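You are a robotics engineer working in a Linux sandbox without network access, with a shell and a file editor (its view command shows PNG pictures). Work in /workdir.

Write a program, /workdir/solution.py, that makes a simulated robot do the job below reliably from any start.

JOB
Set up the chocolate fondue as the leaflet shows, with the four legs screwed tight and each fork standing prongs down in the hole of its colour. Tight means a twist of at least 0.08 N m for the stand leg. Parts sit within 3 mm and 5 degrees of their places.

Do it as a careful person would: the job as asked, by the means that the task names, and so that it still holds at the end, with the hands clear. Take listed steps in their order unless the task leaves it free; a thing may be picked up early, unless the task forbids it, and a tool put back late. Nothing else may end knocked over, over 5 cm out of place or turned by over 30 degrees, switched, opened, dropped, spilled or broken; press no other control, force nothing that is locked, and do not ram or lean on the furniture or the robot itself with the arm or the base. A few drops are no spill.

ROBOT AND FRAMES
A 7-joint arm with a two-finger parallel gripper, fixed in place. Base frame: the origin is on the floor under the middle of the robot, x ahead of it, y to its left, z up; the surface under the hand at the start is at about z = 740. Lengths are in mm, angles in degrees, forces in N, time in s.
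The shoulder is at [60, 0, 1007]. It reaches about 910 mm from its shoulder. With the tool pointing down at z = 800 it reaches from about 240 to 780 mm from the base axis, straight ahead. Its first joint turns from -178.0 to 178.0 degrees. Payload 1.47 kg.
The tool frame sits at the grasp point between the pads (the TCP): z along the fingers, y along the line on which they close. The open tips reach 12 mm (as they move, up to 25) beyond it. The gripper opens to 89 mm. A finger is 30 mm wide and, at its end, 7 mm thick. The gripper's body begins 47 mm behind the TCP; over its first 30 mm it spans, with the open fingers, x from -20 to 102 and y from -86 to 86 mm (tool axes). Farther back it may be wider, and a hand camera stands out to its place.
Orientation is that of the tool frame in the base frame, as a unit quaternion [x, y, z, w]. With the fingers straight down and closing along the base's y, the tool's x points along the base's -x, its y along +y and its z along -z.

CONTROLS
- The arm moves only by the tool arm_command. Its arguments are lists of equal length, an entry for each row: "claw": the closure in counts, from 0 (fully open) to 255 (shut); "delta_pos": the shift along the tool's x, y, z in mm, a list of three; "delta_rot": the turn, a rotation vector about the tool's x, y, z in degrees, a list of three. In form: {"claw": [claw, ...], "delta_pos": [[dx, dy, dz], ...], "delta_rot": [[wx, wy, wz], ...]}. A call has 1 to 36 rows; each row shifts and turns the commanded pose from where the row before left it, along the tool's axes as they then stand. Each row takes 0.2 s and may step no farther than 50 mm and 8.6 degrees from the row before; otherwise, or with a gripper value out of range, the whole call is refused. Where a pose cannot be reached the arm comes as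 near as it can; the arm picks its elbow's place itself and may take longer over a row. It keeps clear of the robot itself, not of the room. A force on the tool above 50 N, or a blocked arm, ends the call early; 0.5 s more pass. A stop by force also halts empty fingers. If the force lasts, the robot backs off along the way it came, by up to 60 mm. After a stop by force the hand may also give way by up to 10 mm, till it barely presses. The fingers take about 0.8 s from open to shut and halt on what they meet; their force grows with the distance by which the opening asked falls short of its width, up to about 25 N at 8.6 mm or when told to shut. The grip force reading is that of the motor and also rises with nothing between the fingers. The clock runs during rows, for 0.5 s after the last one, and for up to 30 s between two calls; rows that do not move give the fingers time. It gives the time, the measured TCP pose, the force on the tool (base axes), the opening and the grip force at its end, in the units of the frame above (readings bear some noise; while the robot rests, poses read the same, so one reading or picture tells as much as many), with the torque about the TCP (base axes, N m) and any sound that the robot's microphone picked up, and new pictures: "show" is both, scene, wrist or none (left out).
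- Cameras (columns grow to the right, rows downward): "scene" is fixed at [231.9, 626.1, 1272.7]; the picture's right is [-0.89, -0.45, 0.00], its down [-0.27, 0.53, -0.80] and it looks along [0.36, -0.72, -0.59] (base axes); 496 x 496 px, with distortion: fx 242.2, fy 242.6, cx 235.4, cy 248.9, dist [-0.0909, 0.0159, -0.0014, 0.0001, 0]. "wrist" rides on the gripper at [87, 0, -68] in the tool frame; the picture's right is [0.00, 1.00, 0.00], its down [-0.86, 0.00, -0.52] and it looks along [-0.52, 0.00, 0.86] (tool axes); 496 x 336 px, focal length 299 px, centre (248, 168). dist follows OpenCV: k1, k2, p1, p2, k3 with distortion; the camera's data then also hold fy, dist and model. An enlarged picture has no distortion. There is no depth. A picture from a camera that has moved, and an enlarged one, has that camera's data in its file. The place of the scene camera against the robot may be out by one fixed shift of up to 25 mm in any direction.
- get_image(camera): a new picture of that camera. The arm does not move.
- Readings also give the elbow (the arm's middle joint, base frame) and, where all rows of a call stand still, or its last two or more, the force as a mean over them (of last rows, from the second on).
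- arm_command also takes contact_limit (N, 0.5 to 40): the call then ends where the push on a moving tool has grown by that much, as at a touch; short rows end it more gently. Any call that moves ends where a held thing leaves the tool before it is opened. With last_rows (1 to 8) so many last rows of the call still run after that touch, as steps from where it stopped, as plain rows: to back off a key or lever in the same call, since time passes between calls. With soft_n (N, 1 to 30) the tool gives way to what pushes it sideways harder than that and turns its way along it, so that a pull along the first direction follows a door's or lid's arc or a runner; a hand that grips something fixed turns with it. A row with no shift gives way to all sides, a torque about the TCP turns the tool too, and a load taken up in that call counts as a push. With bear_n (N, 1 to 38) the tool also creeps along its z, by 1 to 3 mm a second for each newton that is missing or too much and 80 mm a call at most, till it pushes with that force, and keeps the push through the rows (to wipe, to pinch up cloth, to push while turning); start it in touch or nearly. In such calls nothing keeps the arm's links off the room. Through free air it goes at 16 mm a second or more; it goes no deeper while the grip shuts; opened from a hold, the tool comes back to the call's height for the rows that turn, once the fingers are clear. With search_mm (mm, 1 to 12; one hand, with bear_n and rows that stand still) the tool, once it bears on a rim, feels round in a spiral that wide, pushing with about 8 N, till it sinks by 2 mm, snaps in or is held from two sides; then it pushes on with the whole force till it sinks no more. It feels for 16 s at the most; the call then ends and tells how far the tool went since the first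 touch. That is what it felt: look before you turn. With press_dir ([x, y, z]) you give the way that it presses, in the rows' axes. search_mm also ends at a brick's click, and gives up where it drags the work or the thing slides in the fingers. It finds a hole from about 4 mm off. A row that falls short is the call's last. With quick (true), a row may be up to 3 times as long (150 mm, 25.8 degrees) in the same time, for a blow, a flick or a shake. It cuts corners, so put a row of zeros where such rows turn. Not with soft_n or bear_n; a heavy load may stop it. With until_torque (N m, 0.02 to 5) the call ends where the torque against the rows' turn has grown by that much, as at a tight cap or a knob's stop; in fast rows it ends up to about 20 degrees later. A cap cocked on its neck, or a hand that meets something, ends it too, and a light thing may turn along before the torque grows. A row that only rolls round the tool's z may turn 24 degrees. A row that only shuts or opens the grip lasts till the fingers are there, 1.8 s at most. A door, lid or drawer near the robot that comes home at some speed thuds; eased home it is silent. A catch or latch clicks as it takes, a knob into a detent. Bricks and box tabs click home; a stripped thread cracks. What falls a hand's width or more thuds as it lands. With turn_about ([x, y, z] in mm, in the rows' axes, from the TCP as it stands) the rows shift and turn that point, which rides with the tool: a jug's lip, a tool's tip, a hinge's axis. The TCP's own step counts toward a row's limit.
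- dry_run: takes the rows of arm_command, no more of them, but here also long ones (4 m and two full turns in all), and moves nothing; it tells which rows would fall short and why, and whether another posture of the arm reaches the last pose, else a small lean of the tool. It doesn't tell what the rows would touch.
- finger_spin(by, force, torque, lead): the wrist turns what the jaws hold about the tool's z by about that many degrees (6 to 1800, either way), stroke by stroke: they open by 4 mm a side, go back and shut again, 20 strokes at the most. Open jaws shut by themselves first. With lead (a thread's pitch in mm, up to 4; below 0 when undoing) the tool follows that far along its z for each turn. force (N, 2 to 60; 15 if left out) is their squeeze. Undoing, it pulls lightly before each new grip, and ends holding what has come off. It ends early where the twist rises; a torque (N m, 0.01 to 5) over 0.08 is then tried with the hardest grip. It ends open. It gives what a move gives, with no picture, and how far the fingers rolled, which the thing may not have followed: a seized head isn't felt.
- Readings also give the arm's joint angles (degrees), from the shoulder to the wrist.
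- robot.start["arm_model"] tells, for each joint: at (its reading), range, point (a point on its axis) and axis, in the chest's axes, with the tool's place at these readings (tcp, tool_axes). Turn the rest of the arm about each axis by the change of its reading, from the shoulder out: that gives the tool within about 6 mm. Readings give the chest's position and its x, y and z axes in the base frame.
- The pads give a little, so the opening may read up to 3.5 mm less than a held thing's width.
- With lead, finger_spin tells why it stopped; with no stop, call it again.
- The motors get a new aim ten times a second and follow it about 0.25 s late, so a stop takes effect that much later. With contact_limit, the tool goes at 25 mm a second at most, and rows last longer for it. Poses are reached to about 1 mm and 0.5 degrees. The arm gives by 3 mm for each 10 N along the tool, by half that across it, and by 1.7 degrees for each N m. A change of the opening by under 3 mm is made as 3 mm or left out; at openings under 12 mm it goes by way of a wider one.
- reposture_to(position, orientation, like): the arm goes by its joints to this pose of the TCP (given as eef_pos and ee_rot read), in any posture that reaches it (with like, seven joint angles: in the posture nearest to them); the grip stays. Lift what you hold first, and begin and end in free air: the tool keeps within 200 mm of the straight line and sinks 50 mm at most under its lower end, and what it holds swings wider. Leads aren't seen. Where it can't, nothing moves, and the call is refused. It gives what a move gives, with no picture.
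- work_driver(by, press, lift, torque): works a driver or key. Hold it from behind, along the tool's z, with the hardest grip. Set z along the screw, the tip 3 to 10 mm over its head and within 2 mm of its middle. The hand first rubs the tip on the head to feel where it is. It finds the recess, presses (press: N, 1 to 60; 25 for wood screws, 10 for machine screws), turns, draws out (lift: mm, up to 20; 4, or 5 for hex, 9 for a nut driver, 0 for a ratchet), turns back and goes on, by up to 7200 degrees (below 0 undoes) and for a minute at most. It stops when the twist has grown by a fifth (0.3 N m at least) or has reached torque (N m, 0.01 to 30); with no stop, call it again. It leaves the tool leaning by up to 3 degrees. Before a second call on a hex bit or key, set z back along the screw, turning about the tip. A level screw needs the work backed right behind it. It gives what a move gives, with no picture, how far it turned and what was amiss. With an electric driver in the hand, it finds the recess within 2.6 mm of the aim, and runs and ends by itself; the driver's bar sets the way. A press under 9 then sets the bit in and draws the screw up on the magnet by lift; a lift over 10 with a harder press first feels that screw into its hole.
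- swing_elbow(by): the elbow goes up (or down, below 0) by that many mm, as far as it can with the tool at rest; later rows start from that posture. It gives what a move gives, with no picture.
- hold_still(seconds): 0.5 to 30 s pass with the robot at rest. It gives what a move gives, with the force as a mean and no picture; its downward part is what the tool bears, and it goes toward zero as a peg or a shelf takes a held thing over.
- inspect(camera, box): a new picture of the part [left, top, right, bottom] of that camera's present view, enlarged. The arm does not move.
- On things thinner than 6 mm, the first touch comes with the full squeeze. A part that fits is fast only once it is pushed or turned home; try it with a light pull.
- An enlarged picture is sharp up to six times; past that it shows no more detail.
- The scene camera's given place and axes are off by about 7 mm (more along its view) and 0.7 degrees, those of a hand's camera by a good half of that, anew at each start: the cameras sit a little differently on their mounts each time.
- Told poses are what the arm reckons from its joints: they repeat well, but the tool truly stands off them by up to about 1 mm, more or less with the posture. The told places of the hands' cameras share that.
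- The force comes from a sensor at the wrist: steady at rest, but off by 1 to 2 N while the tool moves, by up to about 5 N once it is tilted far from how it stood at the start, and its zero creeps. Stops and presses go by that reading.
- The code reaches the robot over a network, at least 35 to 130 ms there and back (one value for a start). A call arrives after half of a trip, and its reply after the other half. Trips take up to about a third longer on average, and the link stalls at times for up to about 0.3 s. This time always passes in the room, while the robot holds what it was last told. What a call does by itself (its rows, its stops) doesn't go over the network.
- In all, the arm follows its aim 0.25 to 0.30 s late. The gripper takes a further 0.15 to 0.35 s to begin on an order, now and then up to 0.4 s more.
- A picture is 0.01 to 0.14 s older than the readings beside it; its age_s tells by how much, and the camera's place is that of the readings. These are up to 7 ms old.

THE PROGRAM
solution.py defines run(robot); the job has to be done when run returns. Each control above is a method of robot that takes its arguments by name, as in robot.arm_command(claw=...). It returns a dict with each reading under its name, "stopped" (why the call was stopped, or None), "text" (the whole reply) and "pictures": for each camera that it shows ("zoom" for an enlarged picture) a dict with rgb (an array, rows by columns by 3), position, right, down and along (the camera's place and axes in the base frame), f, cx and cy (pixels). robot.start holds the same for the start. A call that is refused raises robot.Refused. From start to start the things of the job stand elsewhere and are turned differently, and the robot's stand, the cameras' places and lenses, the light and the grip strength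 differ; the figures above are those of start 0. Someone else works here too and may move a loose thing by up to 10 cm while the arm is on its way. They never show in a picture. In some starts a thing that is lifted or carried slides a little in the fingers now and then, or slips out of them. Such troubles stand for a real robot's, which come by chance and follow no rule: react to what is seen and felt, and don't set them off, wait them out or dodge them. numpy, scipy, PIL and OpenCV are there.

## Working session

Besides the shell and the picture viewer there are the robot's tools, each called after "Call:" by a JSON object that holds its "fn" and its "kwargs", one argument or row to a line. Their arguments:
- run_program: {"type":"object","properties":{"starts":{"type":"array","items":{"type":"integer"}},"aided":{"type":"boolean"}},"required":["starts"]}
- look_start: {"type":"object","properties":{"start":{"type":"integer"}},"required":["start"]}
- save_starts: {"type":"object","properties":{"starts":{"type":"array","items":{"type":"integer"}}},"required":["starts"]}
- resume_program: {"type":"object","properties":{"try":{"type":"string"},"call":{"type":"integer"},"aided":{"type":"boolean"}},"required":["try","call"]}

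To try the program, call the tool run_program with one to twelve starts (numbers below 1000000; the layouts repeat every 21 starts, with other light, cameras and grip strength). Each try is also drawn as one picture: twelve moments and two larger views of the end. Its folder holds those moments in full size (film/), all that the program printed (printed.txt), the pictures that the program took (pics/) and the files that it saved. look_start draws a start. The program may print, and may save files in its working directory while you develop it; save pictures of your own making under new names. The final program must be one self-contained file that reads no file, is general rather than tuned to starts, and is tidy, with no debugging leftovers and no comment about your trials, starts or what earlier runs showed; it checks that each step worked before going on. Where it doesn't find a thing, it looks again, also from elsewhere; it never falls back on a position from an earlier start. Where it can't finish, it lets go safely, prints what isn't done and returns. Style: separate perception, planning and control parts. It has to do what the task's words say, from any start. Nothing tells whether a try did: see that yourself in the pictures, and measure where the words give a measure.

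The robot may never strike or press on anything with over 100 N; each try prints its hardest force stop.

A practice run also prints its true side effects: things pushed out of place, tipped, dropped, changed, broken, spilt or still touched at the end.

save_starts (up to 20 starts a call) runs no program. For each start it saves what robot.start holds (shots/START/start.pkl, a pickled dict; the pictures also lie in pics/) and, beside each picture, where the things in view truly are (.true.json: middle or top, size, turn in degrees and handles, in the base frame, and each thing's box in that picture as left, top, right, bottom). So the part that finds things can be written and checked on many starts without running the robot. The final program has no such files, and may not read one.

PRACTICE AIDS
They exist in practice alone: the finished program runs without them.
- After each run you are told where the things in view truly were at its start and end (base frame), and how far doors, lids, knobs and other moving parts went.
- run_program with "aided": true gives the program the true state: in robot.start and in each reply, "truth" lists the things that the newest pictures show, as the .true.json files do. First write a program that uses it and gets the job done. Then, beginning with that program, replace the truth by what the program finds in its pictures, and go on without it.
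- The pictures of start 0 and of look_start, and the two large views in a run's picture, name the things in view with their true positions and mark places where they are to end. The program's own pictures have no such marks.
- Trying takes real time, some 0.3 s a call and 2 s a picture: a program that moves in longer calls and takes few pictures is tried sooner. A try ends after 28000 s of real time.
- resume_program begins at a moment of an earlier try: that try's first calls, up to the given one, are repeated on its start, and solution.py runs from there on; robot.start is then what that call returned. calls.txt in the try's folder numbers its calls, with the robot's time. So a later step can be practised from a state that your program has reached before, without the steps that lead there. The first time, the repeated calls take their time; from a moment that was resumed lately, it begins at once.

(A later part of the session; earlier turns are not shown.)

```bash
cd /workdir && cat src/00_base.py src/10_dims.py src/38_seats.py && cat t64.py && cat e6.py e9.py e10.py
```

```text
"""Sets up the chocolate fondue: legs, holder, tea light, ring, pot, lid, dishes, forks.

Lengths are in mm and angles in degrees. A pose is a 4 x 4 matrix. A part's frame has its origin
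in the middle of its underside (a fork's at the prong tips) and z along its axis. The board's
frame has x toward the fork blocks and y to the left.
"""
import heapq
import itertools
from contextlib import suppress
from dataclasses import dataclass, field, replace

import cv2
import numpy as np
from scipy.optimize import least_squares, linear_sum_assignment
from scipy.spatial import cKDTree
from scipy.spatial.transform import Rotation

# ======================================================================================
# Geometry
# ======================================================================================

X, Y, Z = np.eye(3)


def unit(v):
    v = np.asarray(v, float)
    return v / np.maximum(np.linalg.norm(v, axis=-1, keepdims=True), 1e-9)


def dot(a, b):
    return np.sum(a * b, axis=-1)


def pose(rotation=np.eye(3), position=np.zeros(3)):
    """A pose, or an array of poses, from rotation matrices and positions."""
    rotation, position = np.asarray(rotation, float), np.asarray(position, float)
    result = np.zeros(np.broadcast_shapes(rotation.shape[:-2], position.shape[:-1]) + (4, 4))
    result[..., :3, :3], result[..., :3, 3], result[..., 3, 3] = rotation, position, 1
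    return result


def shift(x=0.0, y=0.0, z=0.0):
    return pose(position=np.stack(np.broadcast_arrays(x, y, z), -1))


def turn(axis, angle):
    vector = np.multiply.outer(angle, axis)
    matrices = Rotation.from_rotvec(vector.reshape(-1, 3), degrees=True).as_matrix()
    return pose(matrices.reshape(vector.shape + (3,)))


def inverse(t):
    back = np.swapaxes(t[..., :3, :3], -1, -2)
    return pose(back, -(back @ t[..., :3, 3:])[..., 0])


def apply(t, points):
    moved = np.asarray(points, float) @ np.swapaxes(t[..., :3, :3], -1, -2)
    return moved + (t[:3, 3] if t.ndim == 2 else t[..., None, :3, 3])


def frame(z, x, position=np.zeros(3)):
    """The pose with this z axis whose x axis is as near to x as it can be."""
    z = unit(z)
    x = unit(x - z * dot(x, z))
    return pose(np.column_stack([x, np.cross(z, x), z]), position)


def nudge(six):
    """The pose given by three shifts and a rotation vector."""
    return pose(Rotation.from_rotvec(six[3:], degrees=True).as_matrix(), six[:3])


def rotation_vector(t):
    return Rotation.from_matrix(t[:3, :3]).as_rotvec(degrees=True)


def heading(v):
    return np.degrees(np.arctan2(v[1], v[0]))


def direction(angle):
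    return np.stack([np.cos(np.radians(angle)), np.sin(np.radians(angle)), 0 * angle], -1)


def angle_between(a, b):
    return np.degrees(np.arccos(np.clip(dot(unit(a), unit(b)), -1, 1)))


def wrap(angle, period=360):
    return (angle + period / 2) % period - period / 2


def distance(a, b):
    """The level distance between the origins of two poses."""
    return np.linalg.norm(a[..., :2, 3] - b[..., :2, 3], axis=-1)


def is_near(a, b, length, angle):
    miss = inverse(a) @ b
    return np.linalg.norm(miss[:3, 3]) < length and np.linalg.norm(rotation_vector(miss)) < angle


def blend(a, b, share):
    """The pose that lies this share of the way from a to b."""
    rotation = a @ nudge(np.r_[0, 0, 0, share * rotation_vector(inverse(a) @ b)])
    return pose(rotation[:3, :3], a[:3, 3] + share * (b[:3, 3] - a[:3, 3]))


def steps(a, b, length, angle):
    """Poses from a (left out) to b, no farther apart than this length and angle."""
    count = max(np.linalg.norm(b[:3, 3] - a[:3, 3]) / length,
                np.linalg.norm(rotation_vector(inverse(a) @ b)) / angle, 1)
    count = int(np.ceil(count))
    return [blend(a, b, (i + 1) / count) for i in range(count)]


def grid(*axes):
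    return [a.ravel() for a in np.meshgrid(*axes, indexing="ij")]


def span(limit, step):
    """Values from -limit to limit, zero among them."""
    count = int(limit / step)
    return step * np.arange(-count, count + 1.0)


class Trouble(Exception):
    """A step did not go as planned."""


class NotFound(Trouble):
    """A search of the whole table did not turn up a part."""


class Missing(Trouble):
    """A part is not where it was last seen."""

    def __init__(self, part):
        super().__init__(f"the {part.kind.name} is not where it was")
        self.part = part


# ======================================================================================
# Dimensions of the hand and of the parts
# ======================================================================================

TABLE = 740.0
FULL_OPENING = 88.9
RELEASE = 9.0           # how much wider than a part the fingers open to let it go
CAMERA_IN_TOOL = frame([-0.517, 0, 0.856], Y, [86.5, 0, -67.4])

BOARD_HALF = (90.0, 172.0)
BOARD_TOP, SEAT_FLOOR = 22.0, 16.0
BLOCK_TOP = 84.0
BLOCK_X, BLOCK_Y = (60.5, 86.5), (67.0, 169.0)
STUDS = [(40.0, 40.0), (40.0, -40.0), (-40.0, 40.0), (-40.0, -40.0)]
STUD_TOP = 30.0
DISH_SEATS = [(17.7, 126.7), (17.7, -126.7), (-52.5, 126.7), (-52.5, -126.7)]
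HOLES = [(73.5, side * y) for side in (1, -1) for y in (84.2, 118.3, 152.4)]

MAT_END = -450.0

LEG_SHOULDER = 70.0
THREAD_PITCH, THREAD_LENGTH = 1.0, 4.0
FORK_REST_HEIGHT = 24.0
FORK_FOOT = 24.0        # the height of the bottom of the fork holes


def tip_depth(opening):
    """How far the finger tips reach beyond the TCP: they swing forward as they close."""
    return np.sqrt(55.0 ** 2 - (35.5 - (FULL_OPENING - opening) / 2) ** 2) - 30.0


def finger_boxes(opening):
    """The fingers as boxes (low corner, high corner) in the tool frame."""
    y, tip = opening / 2, tip_depth(opening)
    swing = 0.13 * opening
    one = np.array([[[-15, y, tip - 40], [15, y + 7, tip]],
                    [[-8, y, tip - 42], [8, y + 14, tip - 8]],
                    [[-14, y - 1, tip - 53], [14, y + 17, tip - 40]],
                    [[-14, y * 0.6, tip - 72], [14, y + 27, tip - 50]],
                    [[-8, y * 0.6, tip - 76 - swing], [8, y + 53 - swing, tip - 55]]])
    other = one.copy()
    other[:, :, 1] = -one[:, ::-1, 1]
    return np.concatenate([one, other])


BODY_BOXES = np.array([[[-22, -52, -80], [25, 52, -47]],
                       [[-30, -52, -120], [31, 52, -80]],
                       [[-38, -48, -185], [38, 48, -120]],
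                       [[-57, -18, -122], [-30, 18, -81]],
                       [[30, -8, -128], [80, 8, -88]],
                       [[72, -22, -102], [103, 22, -64]]], float)


def corners(boxes):
    pick = np.array(list(itertools.product((0, 1), repeat=3)))
    return boxes[:, pick, np.arange(3)]



# ======================================================================================
# Planning: where the parts go
# ======================================================================================


@dataclass
class Seat:
    """The place of one part, in the board's frame."""

    name: str
    kind: Kind
    at: np.ndarray
    depth: float            # how far above the seat the part may first touch something
    drop: float = 0.0       # how far above the seat it is let go
    spins: tuple = tuple(ANY_SPIN)
    on: Kind = None         # a part on which it is to be centred
    hole: int = None
    play: float = 2.5       # how much higher than that it may bear
    yaws: tuple = (0, 0)    # how it is turned at each try

    @property
    def rise(self):
        """How far above the place of letting go the part is brought."""
        return self.depth - self.drop + 14

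    def place(self, scene):
        at = scene.board @ self.at
        bases = [part for part in scene.parts if part.kind is self.on and part.placed]
        return shift(*(bases[0].at - at)[:2, 3]) @ at if bases else at

    def targets(self, scene):
        return spun(shift(z=self.drop) @ self.place(scene), self.spins)


def side(y):
    return "left" if y > 0 else "right"


def corner(x, y):
    return ("back " if x > 0 else "front ") + side(y)


RING_HEIGHT = BOARD_TOP + LEG_SHOULDER
POT_HEIGHT = RING_HEIGHT - 1
SEATS = (
    [Seat(f"{corner(x, y)} leg", LEG, shift(x, y, BOARD_TOP), STUD_TOP - BOARD_TOP, THREAD_LENGTH, play=1.8) for x, y in STUDS]
    + [Seat("tea light holder", HOLDER, shift(z=SEAT_FLOOR), 6.0),
       Seat("tea light", TEA_LIGHT, shift(z=22.7), 9.0, on=HOLDER),
       Seat("ring", RING, shift(z=RING_HEIGHT), 9.5, spins=(0, 90, 180, 270), yaws=(0, 1.5, -1.5, 3, -3)),
       Seat("pot", POT, shift(z=POT_HEIGHT), 15.0, spins=(180,)),
       Seat("lid", LID, shift(z=POT_HEIGHT + 54.5), 22.0, on=POT)]
    + [Seat(f"{corner(x, y)} dish", DISH, shift(x, y, SEAT_FLOOR), 6.0) for x, y in DISH_SEATS]
    + [Seat(f"{('inner', 'middle', 'outer')[i % 3]} {side(HOLES[i][1])} fork", FORK, shift(*HOLES[i], FORK_FOOT), 60.0, hole=i)
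       for i in (0, 3, 4, 5, 1, 2)])
TABLE_RISE = 15.0
# Guesses at how a fork that misses its hole has swung between the pads, and how far the hand is off to the side
FORK_TAPS = [(0, 0), (2, 0), (-2, 0), (1, 2), (-1, -2), (1, -2), (-1, 2), (4, 0), (-4, 0)]


def sits(kind, at, place):
    """Whether a part at this pose is in its place. A fork may lean in its hole."""
    lean, height = angle_between(at[:3, 2], Z), abs(at[2, 3] - place[2, 3])
    if kind is FORK:
        return distance(at @ shift(z=BLOCK_TOP - FORK_FOOT), place) < 6 and height < 12 and lean < 8
    turned = kind is POT and abs(wrap(heading(at[:3, 0]) - heading(place[:3, 0]))) > 3.5
    return distance(at, place) < 2.6 and height < 3 and lean < 3 and not turned


def at_rest(kind, at):
    """The pose in which a part comes to rest when it is let go on the table at this one."""
    if upright(at):
        return shift(*at[:2, 3]) @ turn(Z, heading(at[:3, 0])) @ STANDING
    return shift(*at[:2, 3]) @ turn(Z, heading(at[:3, 2])) @ kind.rests[kind is FORK].pose


def standing_places(scene, part):
    return [at for place in resting_places(scene, part, STANDING)[:3] for at in spun(place, ANY_SPIN[::2])]


def lying_places(scene, part):
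    rest = part.kind.rests[part.kind is FORK].pose
    return [at for place in resting_places(scene, part, rest, (180, 130, 230))[:6] for at in spun(place, (0, 15, -15))]


def easy_places(scene, part):
    """Poses on the table from which the part is easy to take."""
    stands, lies = part.kind is not FORK, part.kind.is_rod
    return (standing_places(scene, part) if stands else []) + (lying_places(scene, part) if lies else [])


def plan_aside(scene, part):
    """A transfer that puts the part down within easy reach; None if there is none."""
    planner, grasps, places = Planner(scene, part), grasps_for(part), easy_places(scene, part)
    return (planner.transfer(grasps, places, TABLE_RISE, limit=240)
            or planner.transfer(grasps + odd_grasps(part), places, TABLE_RISE))


def plan_move(scene, part, seat):
    """The next transfer that brings the part nearer to its seat, if there is one, and whether it ends there.

    A leg that lies is first stood up, to be taken along its axis. A part that lies askew, or can be
    taken only awkwardly or not so that it goes into its seat, is first put down within easy reach.
    """
    if part.askew:
        return plan_aside(scene, part), False
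    planner, grasps = Planner(scene, part), grasps_for(part)
    ends = part.kind is not LEG or upright(part.at)
    if ends:
        onward = ([grasp for grasp in grasps if part.kind is not LEG or grasp.cost == 0], seat.targets(scene), seat.rise)
    else:
        onward = (grasps, standing_places(scene, part), TABLE_RISE)
    plan = planner.transfer(*onward, limit=130 + 100 * part.moves)
    aside = None if plan else plan_aside(scene, part)
    return (aside, False) if aside else (plan or planner.transfer(*onward), ends)


def nearest_blocker(scene, part):
    """The loose part that is most likely to be in the way of this one; None if all are well clear of it."""
    others = [other for other in scene.parts if not (other is part or other.placed or other.kind is FORK)]
    gaps = [cKDTree(other.points).query(part.points[::5])[0].min() - 0.5 * other.kind.box[1, 2] + 40 * other.moves
            for other in others]
    return others[np.argmin(gaps)] if others and min(gaps) < 90 else None
from off import *
import sys
D=pickle.load(open('hf2.pkl','rb'))
for d in D[int(sys.argv[1])::2]:
    V=[kv(f) for f in d['f']]; prior=V[0].items[0][1]; t0=time.time()
    b=fork_in_hand(V[1],V[2],prior); tool=V[0].tool[:3,:3]; t0=time.time()-t0
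    sw=lambda t: (tool.T@rotation_vector(t@inverse(prior)))[1]
    T=min((t for t in V[0].truth if 'fork' in t['name']),key=lambda t:np.linalg.norm(t['centre']-apply(prior,FORK.middle)),default=dict(tilt=-1))
    a=unit(np.cross(prior[:3,2],tool[:,1])); a*=np.sign(a@tool[:,2]); A=np.array([-prior[:3,2],tool[:,1],a])
    rel=lambda t,h: (A@(apply(t,h*Z)-apply(prior,h*Z))).round(1)
    print(d['f'][0][16:23],d['plan'],'t%d/%.0f'%(T['tilt'],angle_between(prior[:3,2],Z)),'%.1f'%sw(b),'%.2f %.2f'%(score(V[1:2],HANDLE_TOP,b,.15,least=1),score(V[2:],HANDLE_FOOT,b,.7,least=1)),'pad',rel(b,125),'tip',rel(b,0)[1:],''.join(d['nxt'])[:7],flush=True)
print(t0)
_run = run
def run(robot):
    global SPY
    SPY = Spy(robot)
    hook(Job, 'run', lambda r, j: log('END', {k: v for k, v in j.left.items() if v != 'not begun'}, len(j.left), 'cpu %d' % time.process_time()))
    try: _run(SPY)
    except Exception: log('CRASH', traceback.format_exc()[-900:])
# forced drops: statistics and views of where things come to rest
RNG = np.random.default_rng(number())
ARMED = [0]
_follow = Arm.follow
def tname(kind): return {'pot': 'fondue pot', 'lid': 'fondue pot lid', 'ring': 'pot ring', 'dish': 'dipping dish', 'fork': 'fondue fork'}.get(kind.name, kind.name)
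def follow(self, poses):
    job = JOB[0]; h = job.hands
    if ARMED[0] and h.part is not None and any(f.name == 'bring' for f in traceback.extract_stack()) and len(poses) > 8 and (h.part.kind is not LEG or RNG.random() < .6):
        ARMED[0] -= 1
        k = len(poses) - 1 if RNG.random() < .12 else int(RNG.integers(3, min(len(poses) - 2, 20)))
        first = max(k - 30, 0)
        if first: _follow(self, poses[:first])
        part = poses[first:k + 3]; part = part + [part[-1]] * 2; moves = [inverse(a) @ b for a, b in zip([self.tool] + part, part)]
        before = [t['centre'] for t in SPY.truth]; held = h.held_at
        self.note(SPY.arm_command(claw=[255 if i + first < k - 1 else claw_for(h.grasp.width + 8) for i in range(len(part))], delta_pos=[m[:3, 3].tolist() for m in moves], delta_rot=[rotation_vector(m).tolist() for m in moves]))
        SPY.hold_still(seconds=1.5); self.claw = 0; self.grip(0); SPY.get_image(camera='scene')
        at = poses[k] @ inverse(h.grasp.hold); mid = apply(at, h.part.kind.middle)
        T = [t for t in SPY.truth if t['name'] == tname(h.part.kind)]
        T = sorted(T, key=lambda t: -min(np.linalg.norm(np.subtract(t['centre'], b)) for b in before))[:1]
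        log('DROP', h.part.kind.name, 'row %d/%d' % (k, len(poses)), 'from', mid, 'low %d' % (apply(at, h.part.kind.surface)[:, 2].min() - TABLE), 'tilt0 %d' % angle_between(at[:3, 2], Z), *[(np.array(t['centre']) - [mid[0], mid[1], TABLE], 'tilt', t['tilt'], t['foot_top_z']) for t in T], 'w%.1f' % self.opening)
        DROPPED[:] = [h.part.kind, T[0] if T else None, mid]
        raise Trouble('forced drop')
    _follow(self, poses)
if number() >= 1000: Arm.follow = follow
DROPPED = []; JOB = []; DEAD = []
_search = Eyes.search
def search(self, kind, near=None, colour=None):
    info = DROPPED[:]; DROPPED[:] = []
    save_state(JOB[0], 'search') if JOB else None
    r = _search(self, kind, near, colour)
    if info:
        t = info[1]; p = np.array(t['centre']) if t else np.zeros(3); q = self.scene.parts[-1]
        log('FOUND', kind.name, (q.middle - p, 'tilt%d' % angle_between(q.at[:3, 2], Z), 'B' * int(q.floor > TABLE), 'A' * int(q.askew)) if r else 'NOTHING')
    return r
Eyes.search = search
_full = run
_init = Job.__init__
def init(s, r): _init(s, r); JOB[:] = [s]
Job.__init__ = init
def run(robot):
    if number() < 1000: return _full(robot)
    job = setup(robot)
    def go():
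        job.eyes.start(); by = lambda *ks: [s for k in ks for s in SEATS if s.kind is k]
        def dry(seat, times):
            for _ in range(times):
                if SPY.last['clock'] > 2000: return
                ARMED[0] = 1
                try: job.install(job.choose(seat), seat)
                except NotFound: DEAD.append(seat); return
                except Trouble as t: job.recover(t)
        def full(seat):
            if SPY.last['clock'] < 2000 and not any(seat is d for d in DEAD): ARMED[0] = 1; job.fill(seat)
        def noscrew(h, place): h.arm.spin(200, h.TIGHT)
        mode = number() // 1000 - 1
        if mode == 0:
            for s in by(HOLDER, TEA_LIGHT): dry(s, 2); full(s)
            for s in by(DISH): dry(s, 1); full(s)
            for s in by(RING, LID, POT): dry(s, 2)
        elif mode == 1:
            for s in by(FORK): dry(s, 1); full(s)
        else:
            Hands.screw_down = noscrew
            for s in by(LID, RING, POT): dry(s, 2)
            for s in by(LEG): dry(s, 2); full(s)
    guarded(job, go)
# fork insertion tests with injected errors; lid / pot probing on the table
RNG = np.random.default_rng(number())
_stick = Hands.stick_in; _gauge = Hands.gauge; ERR = [0]
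def gauge(s):
    _gauge(s)
    if ERR[0] and s.part.kind is FORK:
        s.grasp = replace(s.grasp, hold=s.grasp.hold @ shift(z=15) @ turn(Y, ERR[0]) @ shift(z=-15)); log('INJECT', ERR[0]); ERR[0] = 0
Hands.gauge = gauge
def stick(s, seat, target):
    if SEEN.get(seat.name) is None: SEEN[seat.name] = 1; ERR[0] = [0, 0, 0, 0, 2, -2, 3.5, -3.5, 9, -9][RNG.integers(10)]
    return _stick(s, seat, target)
Hands.stick_in = stick; SEEN = {}
def probe(job, kind, base, dz, depth):
    sc, arm, h = job.scene, job.arm, job.hands; part, under = sc.loose(kind)[0], sc.loose(base)[0]
    job.eyes.confirm(under); job.eyes.confirm(part)
    for _ in range(3):
        plan = Planner(sc, part).transfer(grasps_for(part), spun(shift(z=dz) @ under.at), depth + 14)
        if plan is None: return log('no plan')
        if h.approach(part, plan): break
    h.take(part, plan.grasp); target = h.bring([plan.target], depth + 14, plan.target); h.gauge()
    for x, y in [(0, 0), (1, 0), (-1, 0), (0, 1), (0, -1), (2, 0), (-2, 0), (0, 2), (0, -2), (3.5, 0), (-3.5, 0), (0, 3.5), (0, -3.5), (0, 0)]:
        tool = shift(x, y) @ target @ h.grasp.hold
        arm.align(shift(z=depth + 3) @ tool); arm.rest(); f0, t0 = arm.force, np.array(SPY.last['ft_torque'])
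        met = arm.feel(shift(z=1.5) @ tool, .6, 2.5); arm.rest(); f, t = arm.force - f0, np.array(SPY.last['ft_torque']) - t0
        t = 1000 * t - np.cross(h.held_at[:3, 3] - arm.tool[:3, 3], f)
        log('PROBE', kind.name, (x, y), (h.held_at - target)[:3, 3], met, 'F', f, 'at', np.array([-t[1], t[0]]) / max(f[2], .5))
        arm.line(shift(z=depth + 3) @ tool)
    arm.line(shift(z=depth + 14) @ tool); job.put_down(part)
def run(robot):
    job = setup(robot)
    def go():
        job.eyes.start()
        for s in SEATS:
            if s.kind is FORK and SPY.last['clock'] < 650: job.fill(s)
        if number() % 3 == 0: probe(job, LID, POT, 54.5, 8)
        if number() % 3 == 1: probe(job, POT, RING, 0, 15)
    guarded(job, go)
```

```bash
cd /workdir && cat ed.py build.py && cat src/20_vision.py
```

```text
def sub(f,a,b):
    f=f if '/' in f else 'src/'+f
    s=open(f).read(); assert s.count(a)==1,(f,s.count(a),a); open(f,'w').write(s.replace(a,b))
def between(f,a,z,b):
    f=f if '/' in f else 'src/'+f
    s=open(f).read(); i=s.index(a); j=s.index(z,i+1) if z else len(s); open(f,'w').write(s[:i]+b+s[j:])
import glob,sys
s=''.join(open(f).read() for f in sorted(glob.glob('/workdir/src/*.py'))).rstrip('\n')+'\n'
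open('/workdir/sol.py','w').write(s)
if len(sys.argv)>1:
    for a in sys.argv[1:]:
        if a!='final': s+='\n\n'+open(f'/workdir/{a}.py').read()
    open('/workdir/solution.py','w').write(s)

# ======================================================================================
# Perception: pictures, outlines and how they are matched
# ======================================================================================


def sample(image, uv):
    """The image's values at these (fractional) pixels."""
    flat = np.nan_to_num(uv).reshape(-1, 2).astype(np.float32)
    width = 4096
    padded = np.zeros((-(-len(flat) // width) * width, 2), np.float32)
    padded[:len(flat)] = flat
    values = cv2.remap(image, padded.reshape(-1, width, 2), None, cv2.INTER_LINEAR)
    return values.reshape((-1,) + image.shape[2:])[:len(flat)].reshape(uv.shape[:-1] + image.shape[2:])


def edge_field(tone, blur):
    """The cosine and sine of twice the direction in which the colour changes at sharp edges.

    The size is near 1 at any clear edge, and near 0 on plain surfaces and in soft shadows.
    """
    detail = cv2.GaussianBlur(tone, (0, 0), blur) - cv2.GaussianBlur(tone, (0, 0), 2.5 * blur)
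    gx = cv2.Sobel(detail, cv2.CV_32F, 1, 0) * blur / 8
    gy = cv2.Sobel(detail, cv2.CV_32F, 0, 1) * blur / 8
    xx, yy, xy = (gx * gx).mean(2), (gy * gy).mean(2), (gx * gy).mean(2)
    nearby = cv2.dilate(xx + yy, np.ones((2 * round(1.5 * blur) + 1,) * 2))
    return np.dstack([xx - yy, 2 * xy]) / (0.7 * (xx + yy) + 0.3 * nearby + (0.02 / blur ** 0.7) ** 2)[..., None]


class View:
    """A picture of the hand camera, with the camera's pose and the part that the fingers hide."""

    def __init__(self, picture, mount, tool, opening):
        self.rgb = np.asarray(picture["rgb"])[..., :3].astype(np.float32)
        self.tone = np.log(self.rgb + 10)
        axes = np.column_stack([picture[k] for k in ("right", "down", "along")])
        self.told = pose(Rotation.from_matrix(axes).as_matrix(), picture["position"])
        self.f, self.centre = picture["f"], np.array([picture["cx"], picture["cy"]]) - 0.5
        self.tool, self.opening = tool, opening
        self.fields = {}
        self.mount(mount)

    def mount(self, correction):
        """Applies the correction of the camera's told pose, None while it is not known."""
        self.camera = self.told if correction is None else self.told @ correction
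        self.eye = self.camera[:3, 3]
        margin = 5.0 if correction is None else 1.2
        self.clear = np.zeros(self.rgb.shape[:2], np.float32)
        self.clear[2:-2, 2:-2] = 1
        for box in corners(finger_boxes(self.opening) + [[-margin], [margin]]):
            self.hide(apply(self.tool, box))

    def hide(self, points):
        """Leaves out of all matching what lies behind a convex thing with these points."""
        points = points[self.depth(points) > 15]
        if len(points) > 3:
            cv2.fillConvexPoly(self.clear, cv2.convexHull(self.project(points).astype(np.int32)), 0)

    def cover(self, points):
        """The same for a thing of any shape, with points all over its surface."""
        marks = np.zeros_like(self.clear)
        uv = self.project(points[self.depth(points) > 15]).round().astype(int)
        uv = uv[np.all((uv >= 0) & (uv < marks.shape[::-1]), axis=1)]
        marks[uv[:, 1], uv[:, 0]] = 1
        size = 2 * round(2.2 * self.f / max(np.median(self.depth(points)), 50)) + 1
        self.clear *= 1 - cv2.dilate(marks, cv2.getStructuringElement(cv2.MORPH_ELLIPSE, (size, size)))

    def depth(self, points):
        return (points - self.eye) @ self.camera[:3, 2]

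    def project(self, points):
        local = (points - self.eye) @ self.camera[:3, :3]
        return local[..., :2] / np.maximum(local[..., 2:], 1e-3) * self.f + self.centre

    def ground(self, uv, height):
        """The points at this height that these pixels show."""
        uv = np.asarray(uv, float)
        rays = np.concatenate([(uv - self.centre) / self.f, np.ones_like(uv[..., :1])], -1)
        rays = rays @ self.camera[:3, :3].T
        return self.eye + rays * (height - self.eye[2]) / np.minimum(rays[..., 2:], -0.3)

    def sees(self, uv):
        return sample(self.clear, uv) > 0.99

    def field(self, blur):
        blur = round(max(blur, 1.0) * 2) / 2
        if blur not in self.fields:
            self.fields[blur] = edge_field(self.tone, blur)
        return self.fields[blur]

    def colours(self, points):
        uv = self.project(points)
        return sample(self.rgb, uv)[self.sees(uv)]


class Outline:
    """The edges by which a thing shows in a picture, in its own frame.

    A row holds a point on an axis, the axis, a radius, an angle round the axis, a kind and a
    taper. Rims and lines are fixed on the thing; sides and ends make up the silhouette of a round
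    body and depend on where it is seen from.
    """

    RIM, SIDE, TOP, BOTTOM, LINE = range(5)

    def __init__(self):
        self.rows = np.zeros((0, 13))

    def _add(self, kind, at, heights, radii, angles, taper=0.0):
        heights, radii, angles, kind, taper = (a.ravel() for a in np.broadcast_arrays(heights, radii, angles, kind, taper))
        centres = apply(at, np.outer(heights, Z))
        axes = np.tile(np.r_[at[:3, 2], at[:3, 0]], (len(heights), 1))
        rows = np.column_stack([centres, axes, radii, np.radians(angles), kind, taper])
        self.rows = np.vstack([self.rows, rows])
        return self

    def rim(self, height, radius, count=36, at=np.eye(4)):
        return self._add(self.RIM, at, height, radius, np.arange(count) * 360 / count)

    def sides(self, heights, radii, count=12, at=np.eye(4)):
        radii = np.broadcast_to(radii, 2)
        return self._add(self.SIDE, at, np.linspace(*heights, count)[:, None], np.linspace(*radii, count)[:, None],
                         [0, 180], np.diff(radii) / np.diff(heights))

    def end(self, height, radius, top, count=7, at=np.eye(4), angles=(30, 150)):
        return self._add(self.TOP if top else self.BOTTOM, at, height, radius, np.linspace(*angles, count))

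    def line(self, a, b, count):
        a, b = np.asarray(a, float), np.asarray(b, float)
        at = frame(b - a, np.cross(b - a, [0.1, 0.2, 1.0]), a)
        return self._add(self.LINE, at, np.linalg.norm(b - a) * (np.arange(count) + 0.5) / count, 0, 0)

    def edges(self, poses, eye):
        """Points and tangents of the edges, and which of them can show."""
        rotation = np.swapaxes(poses[..., :3, :3], -1, -2)
        centre = self.rows[:, :3] @ rotation + poses[..., None, :3, 3]
        axis, fixed = self.rows[:, 3:6] @ rotation, self.rows[:, 6:9] @ rotation
        radius, angle, kind, taper = self.rows[:, 9:].T
        sight = centre - eye
        along = dot(sight, axis)
        across = sight - axis * along[..., None]
        lean = np.minimum(radius / np.maximum(np.linalg.norm(across, axis=-1), 1e-6), 1)
        sign = (kind == self.TOP) * 1.0 - (kind == self.BOTTOM)
        side, rim = kind == self.SIDE, kind == self.RIM
        toward = np.where(rim[:, None], fixed, -unit(across))
        share = np.where(side, lean, np.sin(angle) * np.where(sign == 0, 1, sign * np.sign(along)))
        sideways = np.where(side, np.sqrt(1 - lean ** 2), 1) * np.cos(angle)
        radial = toward * share[..., None] + np.cross(toward, axis) * sideways[..., None]
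        tangent = np.where((side | (kind == self.LINE))[:, None], axis + taper[:, None] * radial, np.cross(axis, radial))
        shows = ~((side | (sign * along > 0)) & (lean > 0.6))
        return centre + radial * radius[:, None], tangent, shows

    def in_picture(self, poses, view):
        """Pixels and normals of the edges, their mm per pixel, and which are in view."""
        points, tangents, shows = self.edges(poses, view.eye)
        uv = view.project(points)
        normals = unit((view.project(points + 0.1 * tangents) - uv)[..., ::-1] * [1, -1])
        return uv, normals, view.depth(points) / view.f, shows & view.sees(uv)


def doubled(normals):
    """Normals of edges, in the form that an edge field has."""
    nx, ny = normals[..., 0], normals[..., 1]
    return np.stack([nx * nx - ny * ny, 2 * nx * ny], -1)


def score(views, outline, poses, blur=1.0, least=0.75):
    """How well the outline at these poses matches the views; blur is in mm.

    An outline of which less than the share `least` is in view is marked down.
    """
    batch = 30000 // len(outline.rows)
    if poses.ndim == 3 and len(poses) > batch:
        return np.concatenate([score(views, outline, poses[i:i + batch], blur, least)
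                               for i in range(0, len(poses), batch)])
    total, count = 0.0, 0.0
    for view in views:
        uv, normals, scale, seen = outline.in_picture(poses, view)
        values = sample(view.field(min(blur / max(np.median(scale), 0.05), 8)), uv)
        total = total + np.sum(dot(values, doubled(normals)) * seen, -1)
        count = count + seen.sum(-1)
    return total / np.maximum(count, max(least * len(outline.rows), 1))


def nearest_edges(view, outline, at, reach):
    """For each point of the outline, the best edge in the picture within reach (mm) of it."""
    uv, normals, scale, seen = outline.in_picture(at, view)
    reach = np.maximum(reach / np.maximum(scale, 0.02), 2.0)
    offsets = np.linspace(-1, 1, 33)
    line = uv[:, None] + normals[:, None] * (reach[:, None] * offsets)[..., None]
    tangents = normals[:, None, ::-1] * [1, -1]
    step = normals[:, None] * np.maximum(reach / 10, 0.8)[:, None, None]
    change = np.mean([sample(view.tone, line + k * tangents + step) - sample(view.tone, line + k * tangents - step)
                      for k in (-2, -1, 0, 1, 2)], axis=0)
    strength = np.sqrt(np.mean(change ** 2, -1))
    peak = (strength[:, 1:-1] >= strength[:, :-2]) & (strength[:, 1:-1] > strength[:, 2:])
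    merit = peak * np.sqrt(np.maximum(strength[:, 1:-1], 0)) * np.exp(-offsets[1:-1] ** 2)
    best, index = merit.argmax(1) + 1, np.arange(len(uv))
    before, top, after = (strength[index, best + k] for k in (-1, 0, 1))
    fraction = np.clip(0.5 * (before - after) / np.minimum(before - 2 * top + after, -1e-6), -0.5, 0.5)
    found = uv + normals * (reach * (offsets[best] + fraction / 16))[:, None]
    usable = seen & (merit.max(1) > 0) & view.sees(line[:, 0]) & view.sees(line[:, -1])
    return found, normals, scale, usable * np.clip(top / 0.2, 0, 1)


def refine(views, outline, place, spread, reaches):
    """The parameters for which the outline at place(parameters, view) lies on the views' edges.

    spread tells how far from zero each parameter is expected to be; 0 keeps it there.
    """
    spread = np.asarray(spread, float)
    free = spread > 0

    def expand(scaled):
        parameters = np.zeros(len(spread))
        parameters[free] = scaled * spread[free]
        return parameters

    def residuals(scaled, matches, width):
        parts = []
        for view, (found, normals, scale, weight) in zip(views, matches):
            points = outline.edges(place(expand(scaled), view), view.eye)[0]
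            miss = dot(view.project(points) - found, normals) * scale / width
            parts.append(np.sqrt(weight * np.log1p(miss ** 2)) * np.sign(miss))
        return np.concatenate(parts + [scaled])

    scaled = np.zeros(free.sum())
    for reach in reaches:
        matches = [nearest_edges(v, outline, place(expand(scaled), v), reach) for v in views]
        scaled = least_squares(residuals, scaled, args=(matches, reach / 4), max_nfev=8).x
    return expand(scaled)


def fit(views, outline, start, spread, axes=None, reaches=(3, 2, 1.2, 0.8)):
    """The pose near start at which the outline fits best.

    spread is given along and about the axes of the pose `axes`: the room's, at the thing's
    origin, unless given.
    """
    axes = pose(position=start[:3, 3]) if axes is None else axes
    rest = inverse(axes) @ start
    return axes @ nudge(refine(views, outline, lambda p, _: axes @ nudge(p) @ rest, spread, reaches)) @ rest


def around(start, along, across, yaws=(0,), pivot=np.zeros(3)):
    """Poses near start: shifted along and across its axis on the level, and turned about the pivot."""
    dx, dy, yaw = grid(along, across, yaws)
    centre = pose(position=apply(start, pivot)) @ turn(Z, heading(start[:3, 2]))
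    return centre @ shift(dx, dy) @ turn(Z, yaw) @ inverse(centre) @ start


def best_of(views, outline, poses, blur=1.5):
    return poses[np.argmax(score(views, outline, poses, blur))]


class TopView:
    """A view redrawn as seen from straight above, true to scale in the plane at one height."""

    def __init__(self, view, height, cell):
        rows, columns = view.rgb.shape[:2]
        seen = view.ground([[0, 0], [columns, 0], [0, rows], [columns, rows]], height)[:, :2]
        low, high = np.clip([seen.min(0) - 20, seen.max(0) + 20], view.eye[:2] - 500, view.eye[:2] + 500)
        self.x, self.y = np.meshgrid(*(np.arange(a, b + 8 * cell, cell) for a, b in zip(low, high)))
        uv = view.project(np.dstack([self.x, self.y, np.full_like(self.x, height)]))
        valid = cv2.erode(view.sees(uv).astype(np.float32), np.ones((5, 5)))
        self.cell, self.rgb = cell, sample(view.rgb, uv)
        self.edges = edge_field(np.log(self.rgb + 10), 1.0) * valid[..., None]

    def gather(self, image, points, weights=1.0):
        """For each cell, the weighted mean of the image at these points round it."""
        cells = np.round(points[:, :2] / self.cell).astype(int)
        low, high = np.minimum(cells.min(0), 0), np.maximum(cells.max(0), 0)
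        kernel = np.zeros((high - low + 1)[::-1], np.float32)
        np.add.at(kernel, tuple((cells - low).T[::-1]), weights / len(cells))
        return cv2.filter2D(image, -1, kernel, anchor=tuple(map(int, -low)), borderType=cv2.BORDER_CONSTANT)


def scan(view, outline, patches, poses, height, threshold, cell=1.8, depth=10.0):
    """(match, pose) where a thing with this outline and these colour patches may lie, the best first.

    The poses are those that are given, shifted on the level. Only edges within depth of this height count.
    """
    top = TopView(view, height, cell)
    centred = [shift(*-apply(at, outline.rows[:, :3].mean(0))[:2]) @ at for at in poses]
    masks = [test(top.rgb).astype(np.float32) for _, test in patches]
    best, which = np.full(top.x.shape, -1.0), np.zeros(top.x.shape, int)
    for index, at in enumerate(centred):
        points, tangents, _ = outline.edges(at, 1e5 * Z)
        level = np.abs(points[:, 2] - height) < depth
        weights = doubled(unit(np.cross(tangents[level], Z)))
        match = sum(top.gather(top.edges[..., i], points[level], weights[:, i]) for i in (0, 1))
        for mask, (spots, _) in zip(masks, patches):
            match *= np.minimum(top.gather(mask, apply(at, spots)) / 0.7, 1)
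        which[match > best] = index
        best = np.maximum(best, match)
    peaks = np.argwhere((best > threshold) & (best >= cv2.dilate(best, np.ones((13, 13)))))
    peaks = sorted(map(tuple, peaks), key=lambda p: -best[p])
    return [(best[p], shift(top.x[p], top.y[p]) @ centred[which[p]]) for p in peaks]
```

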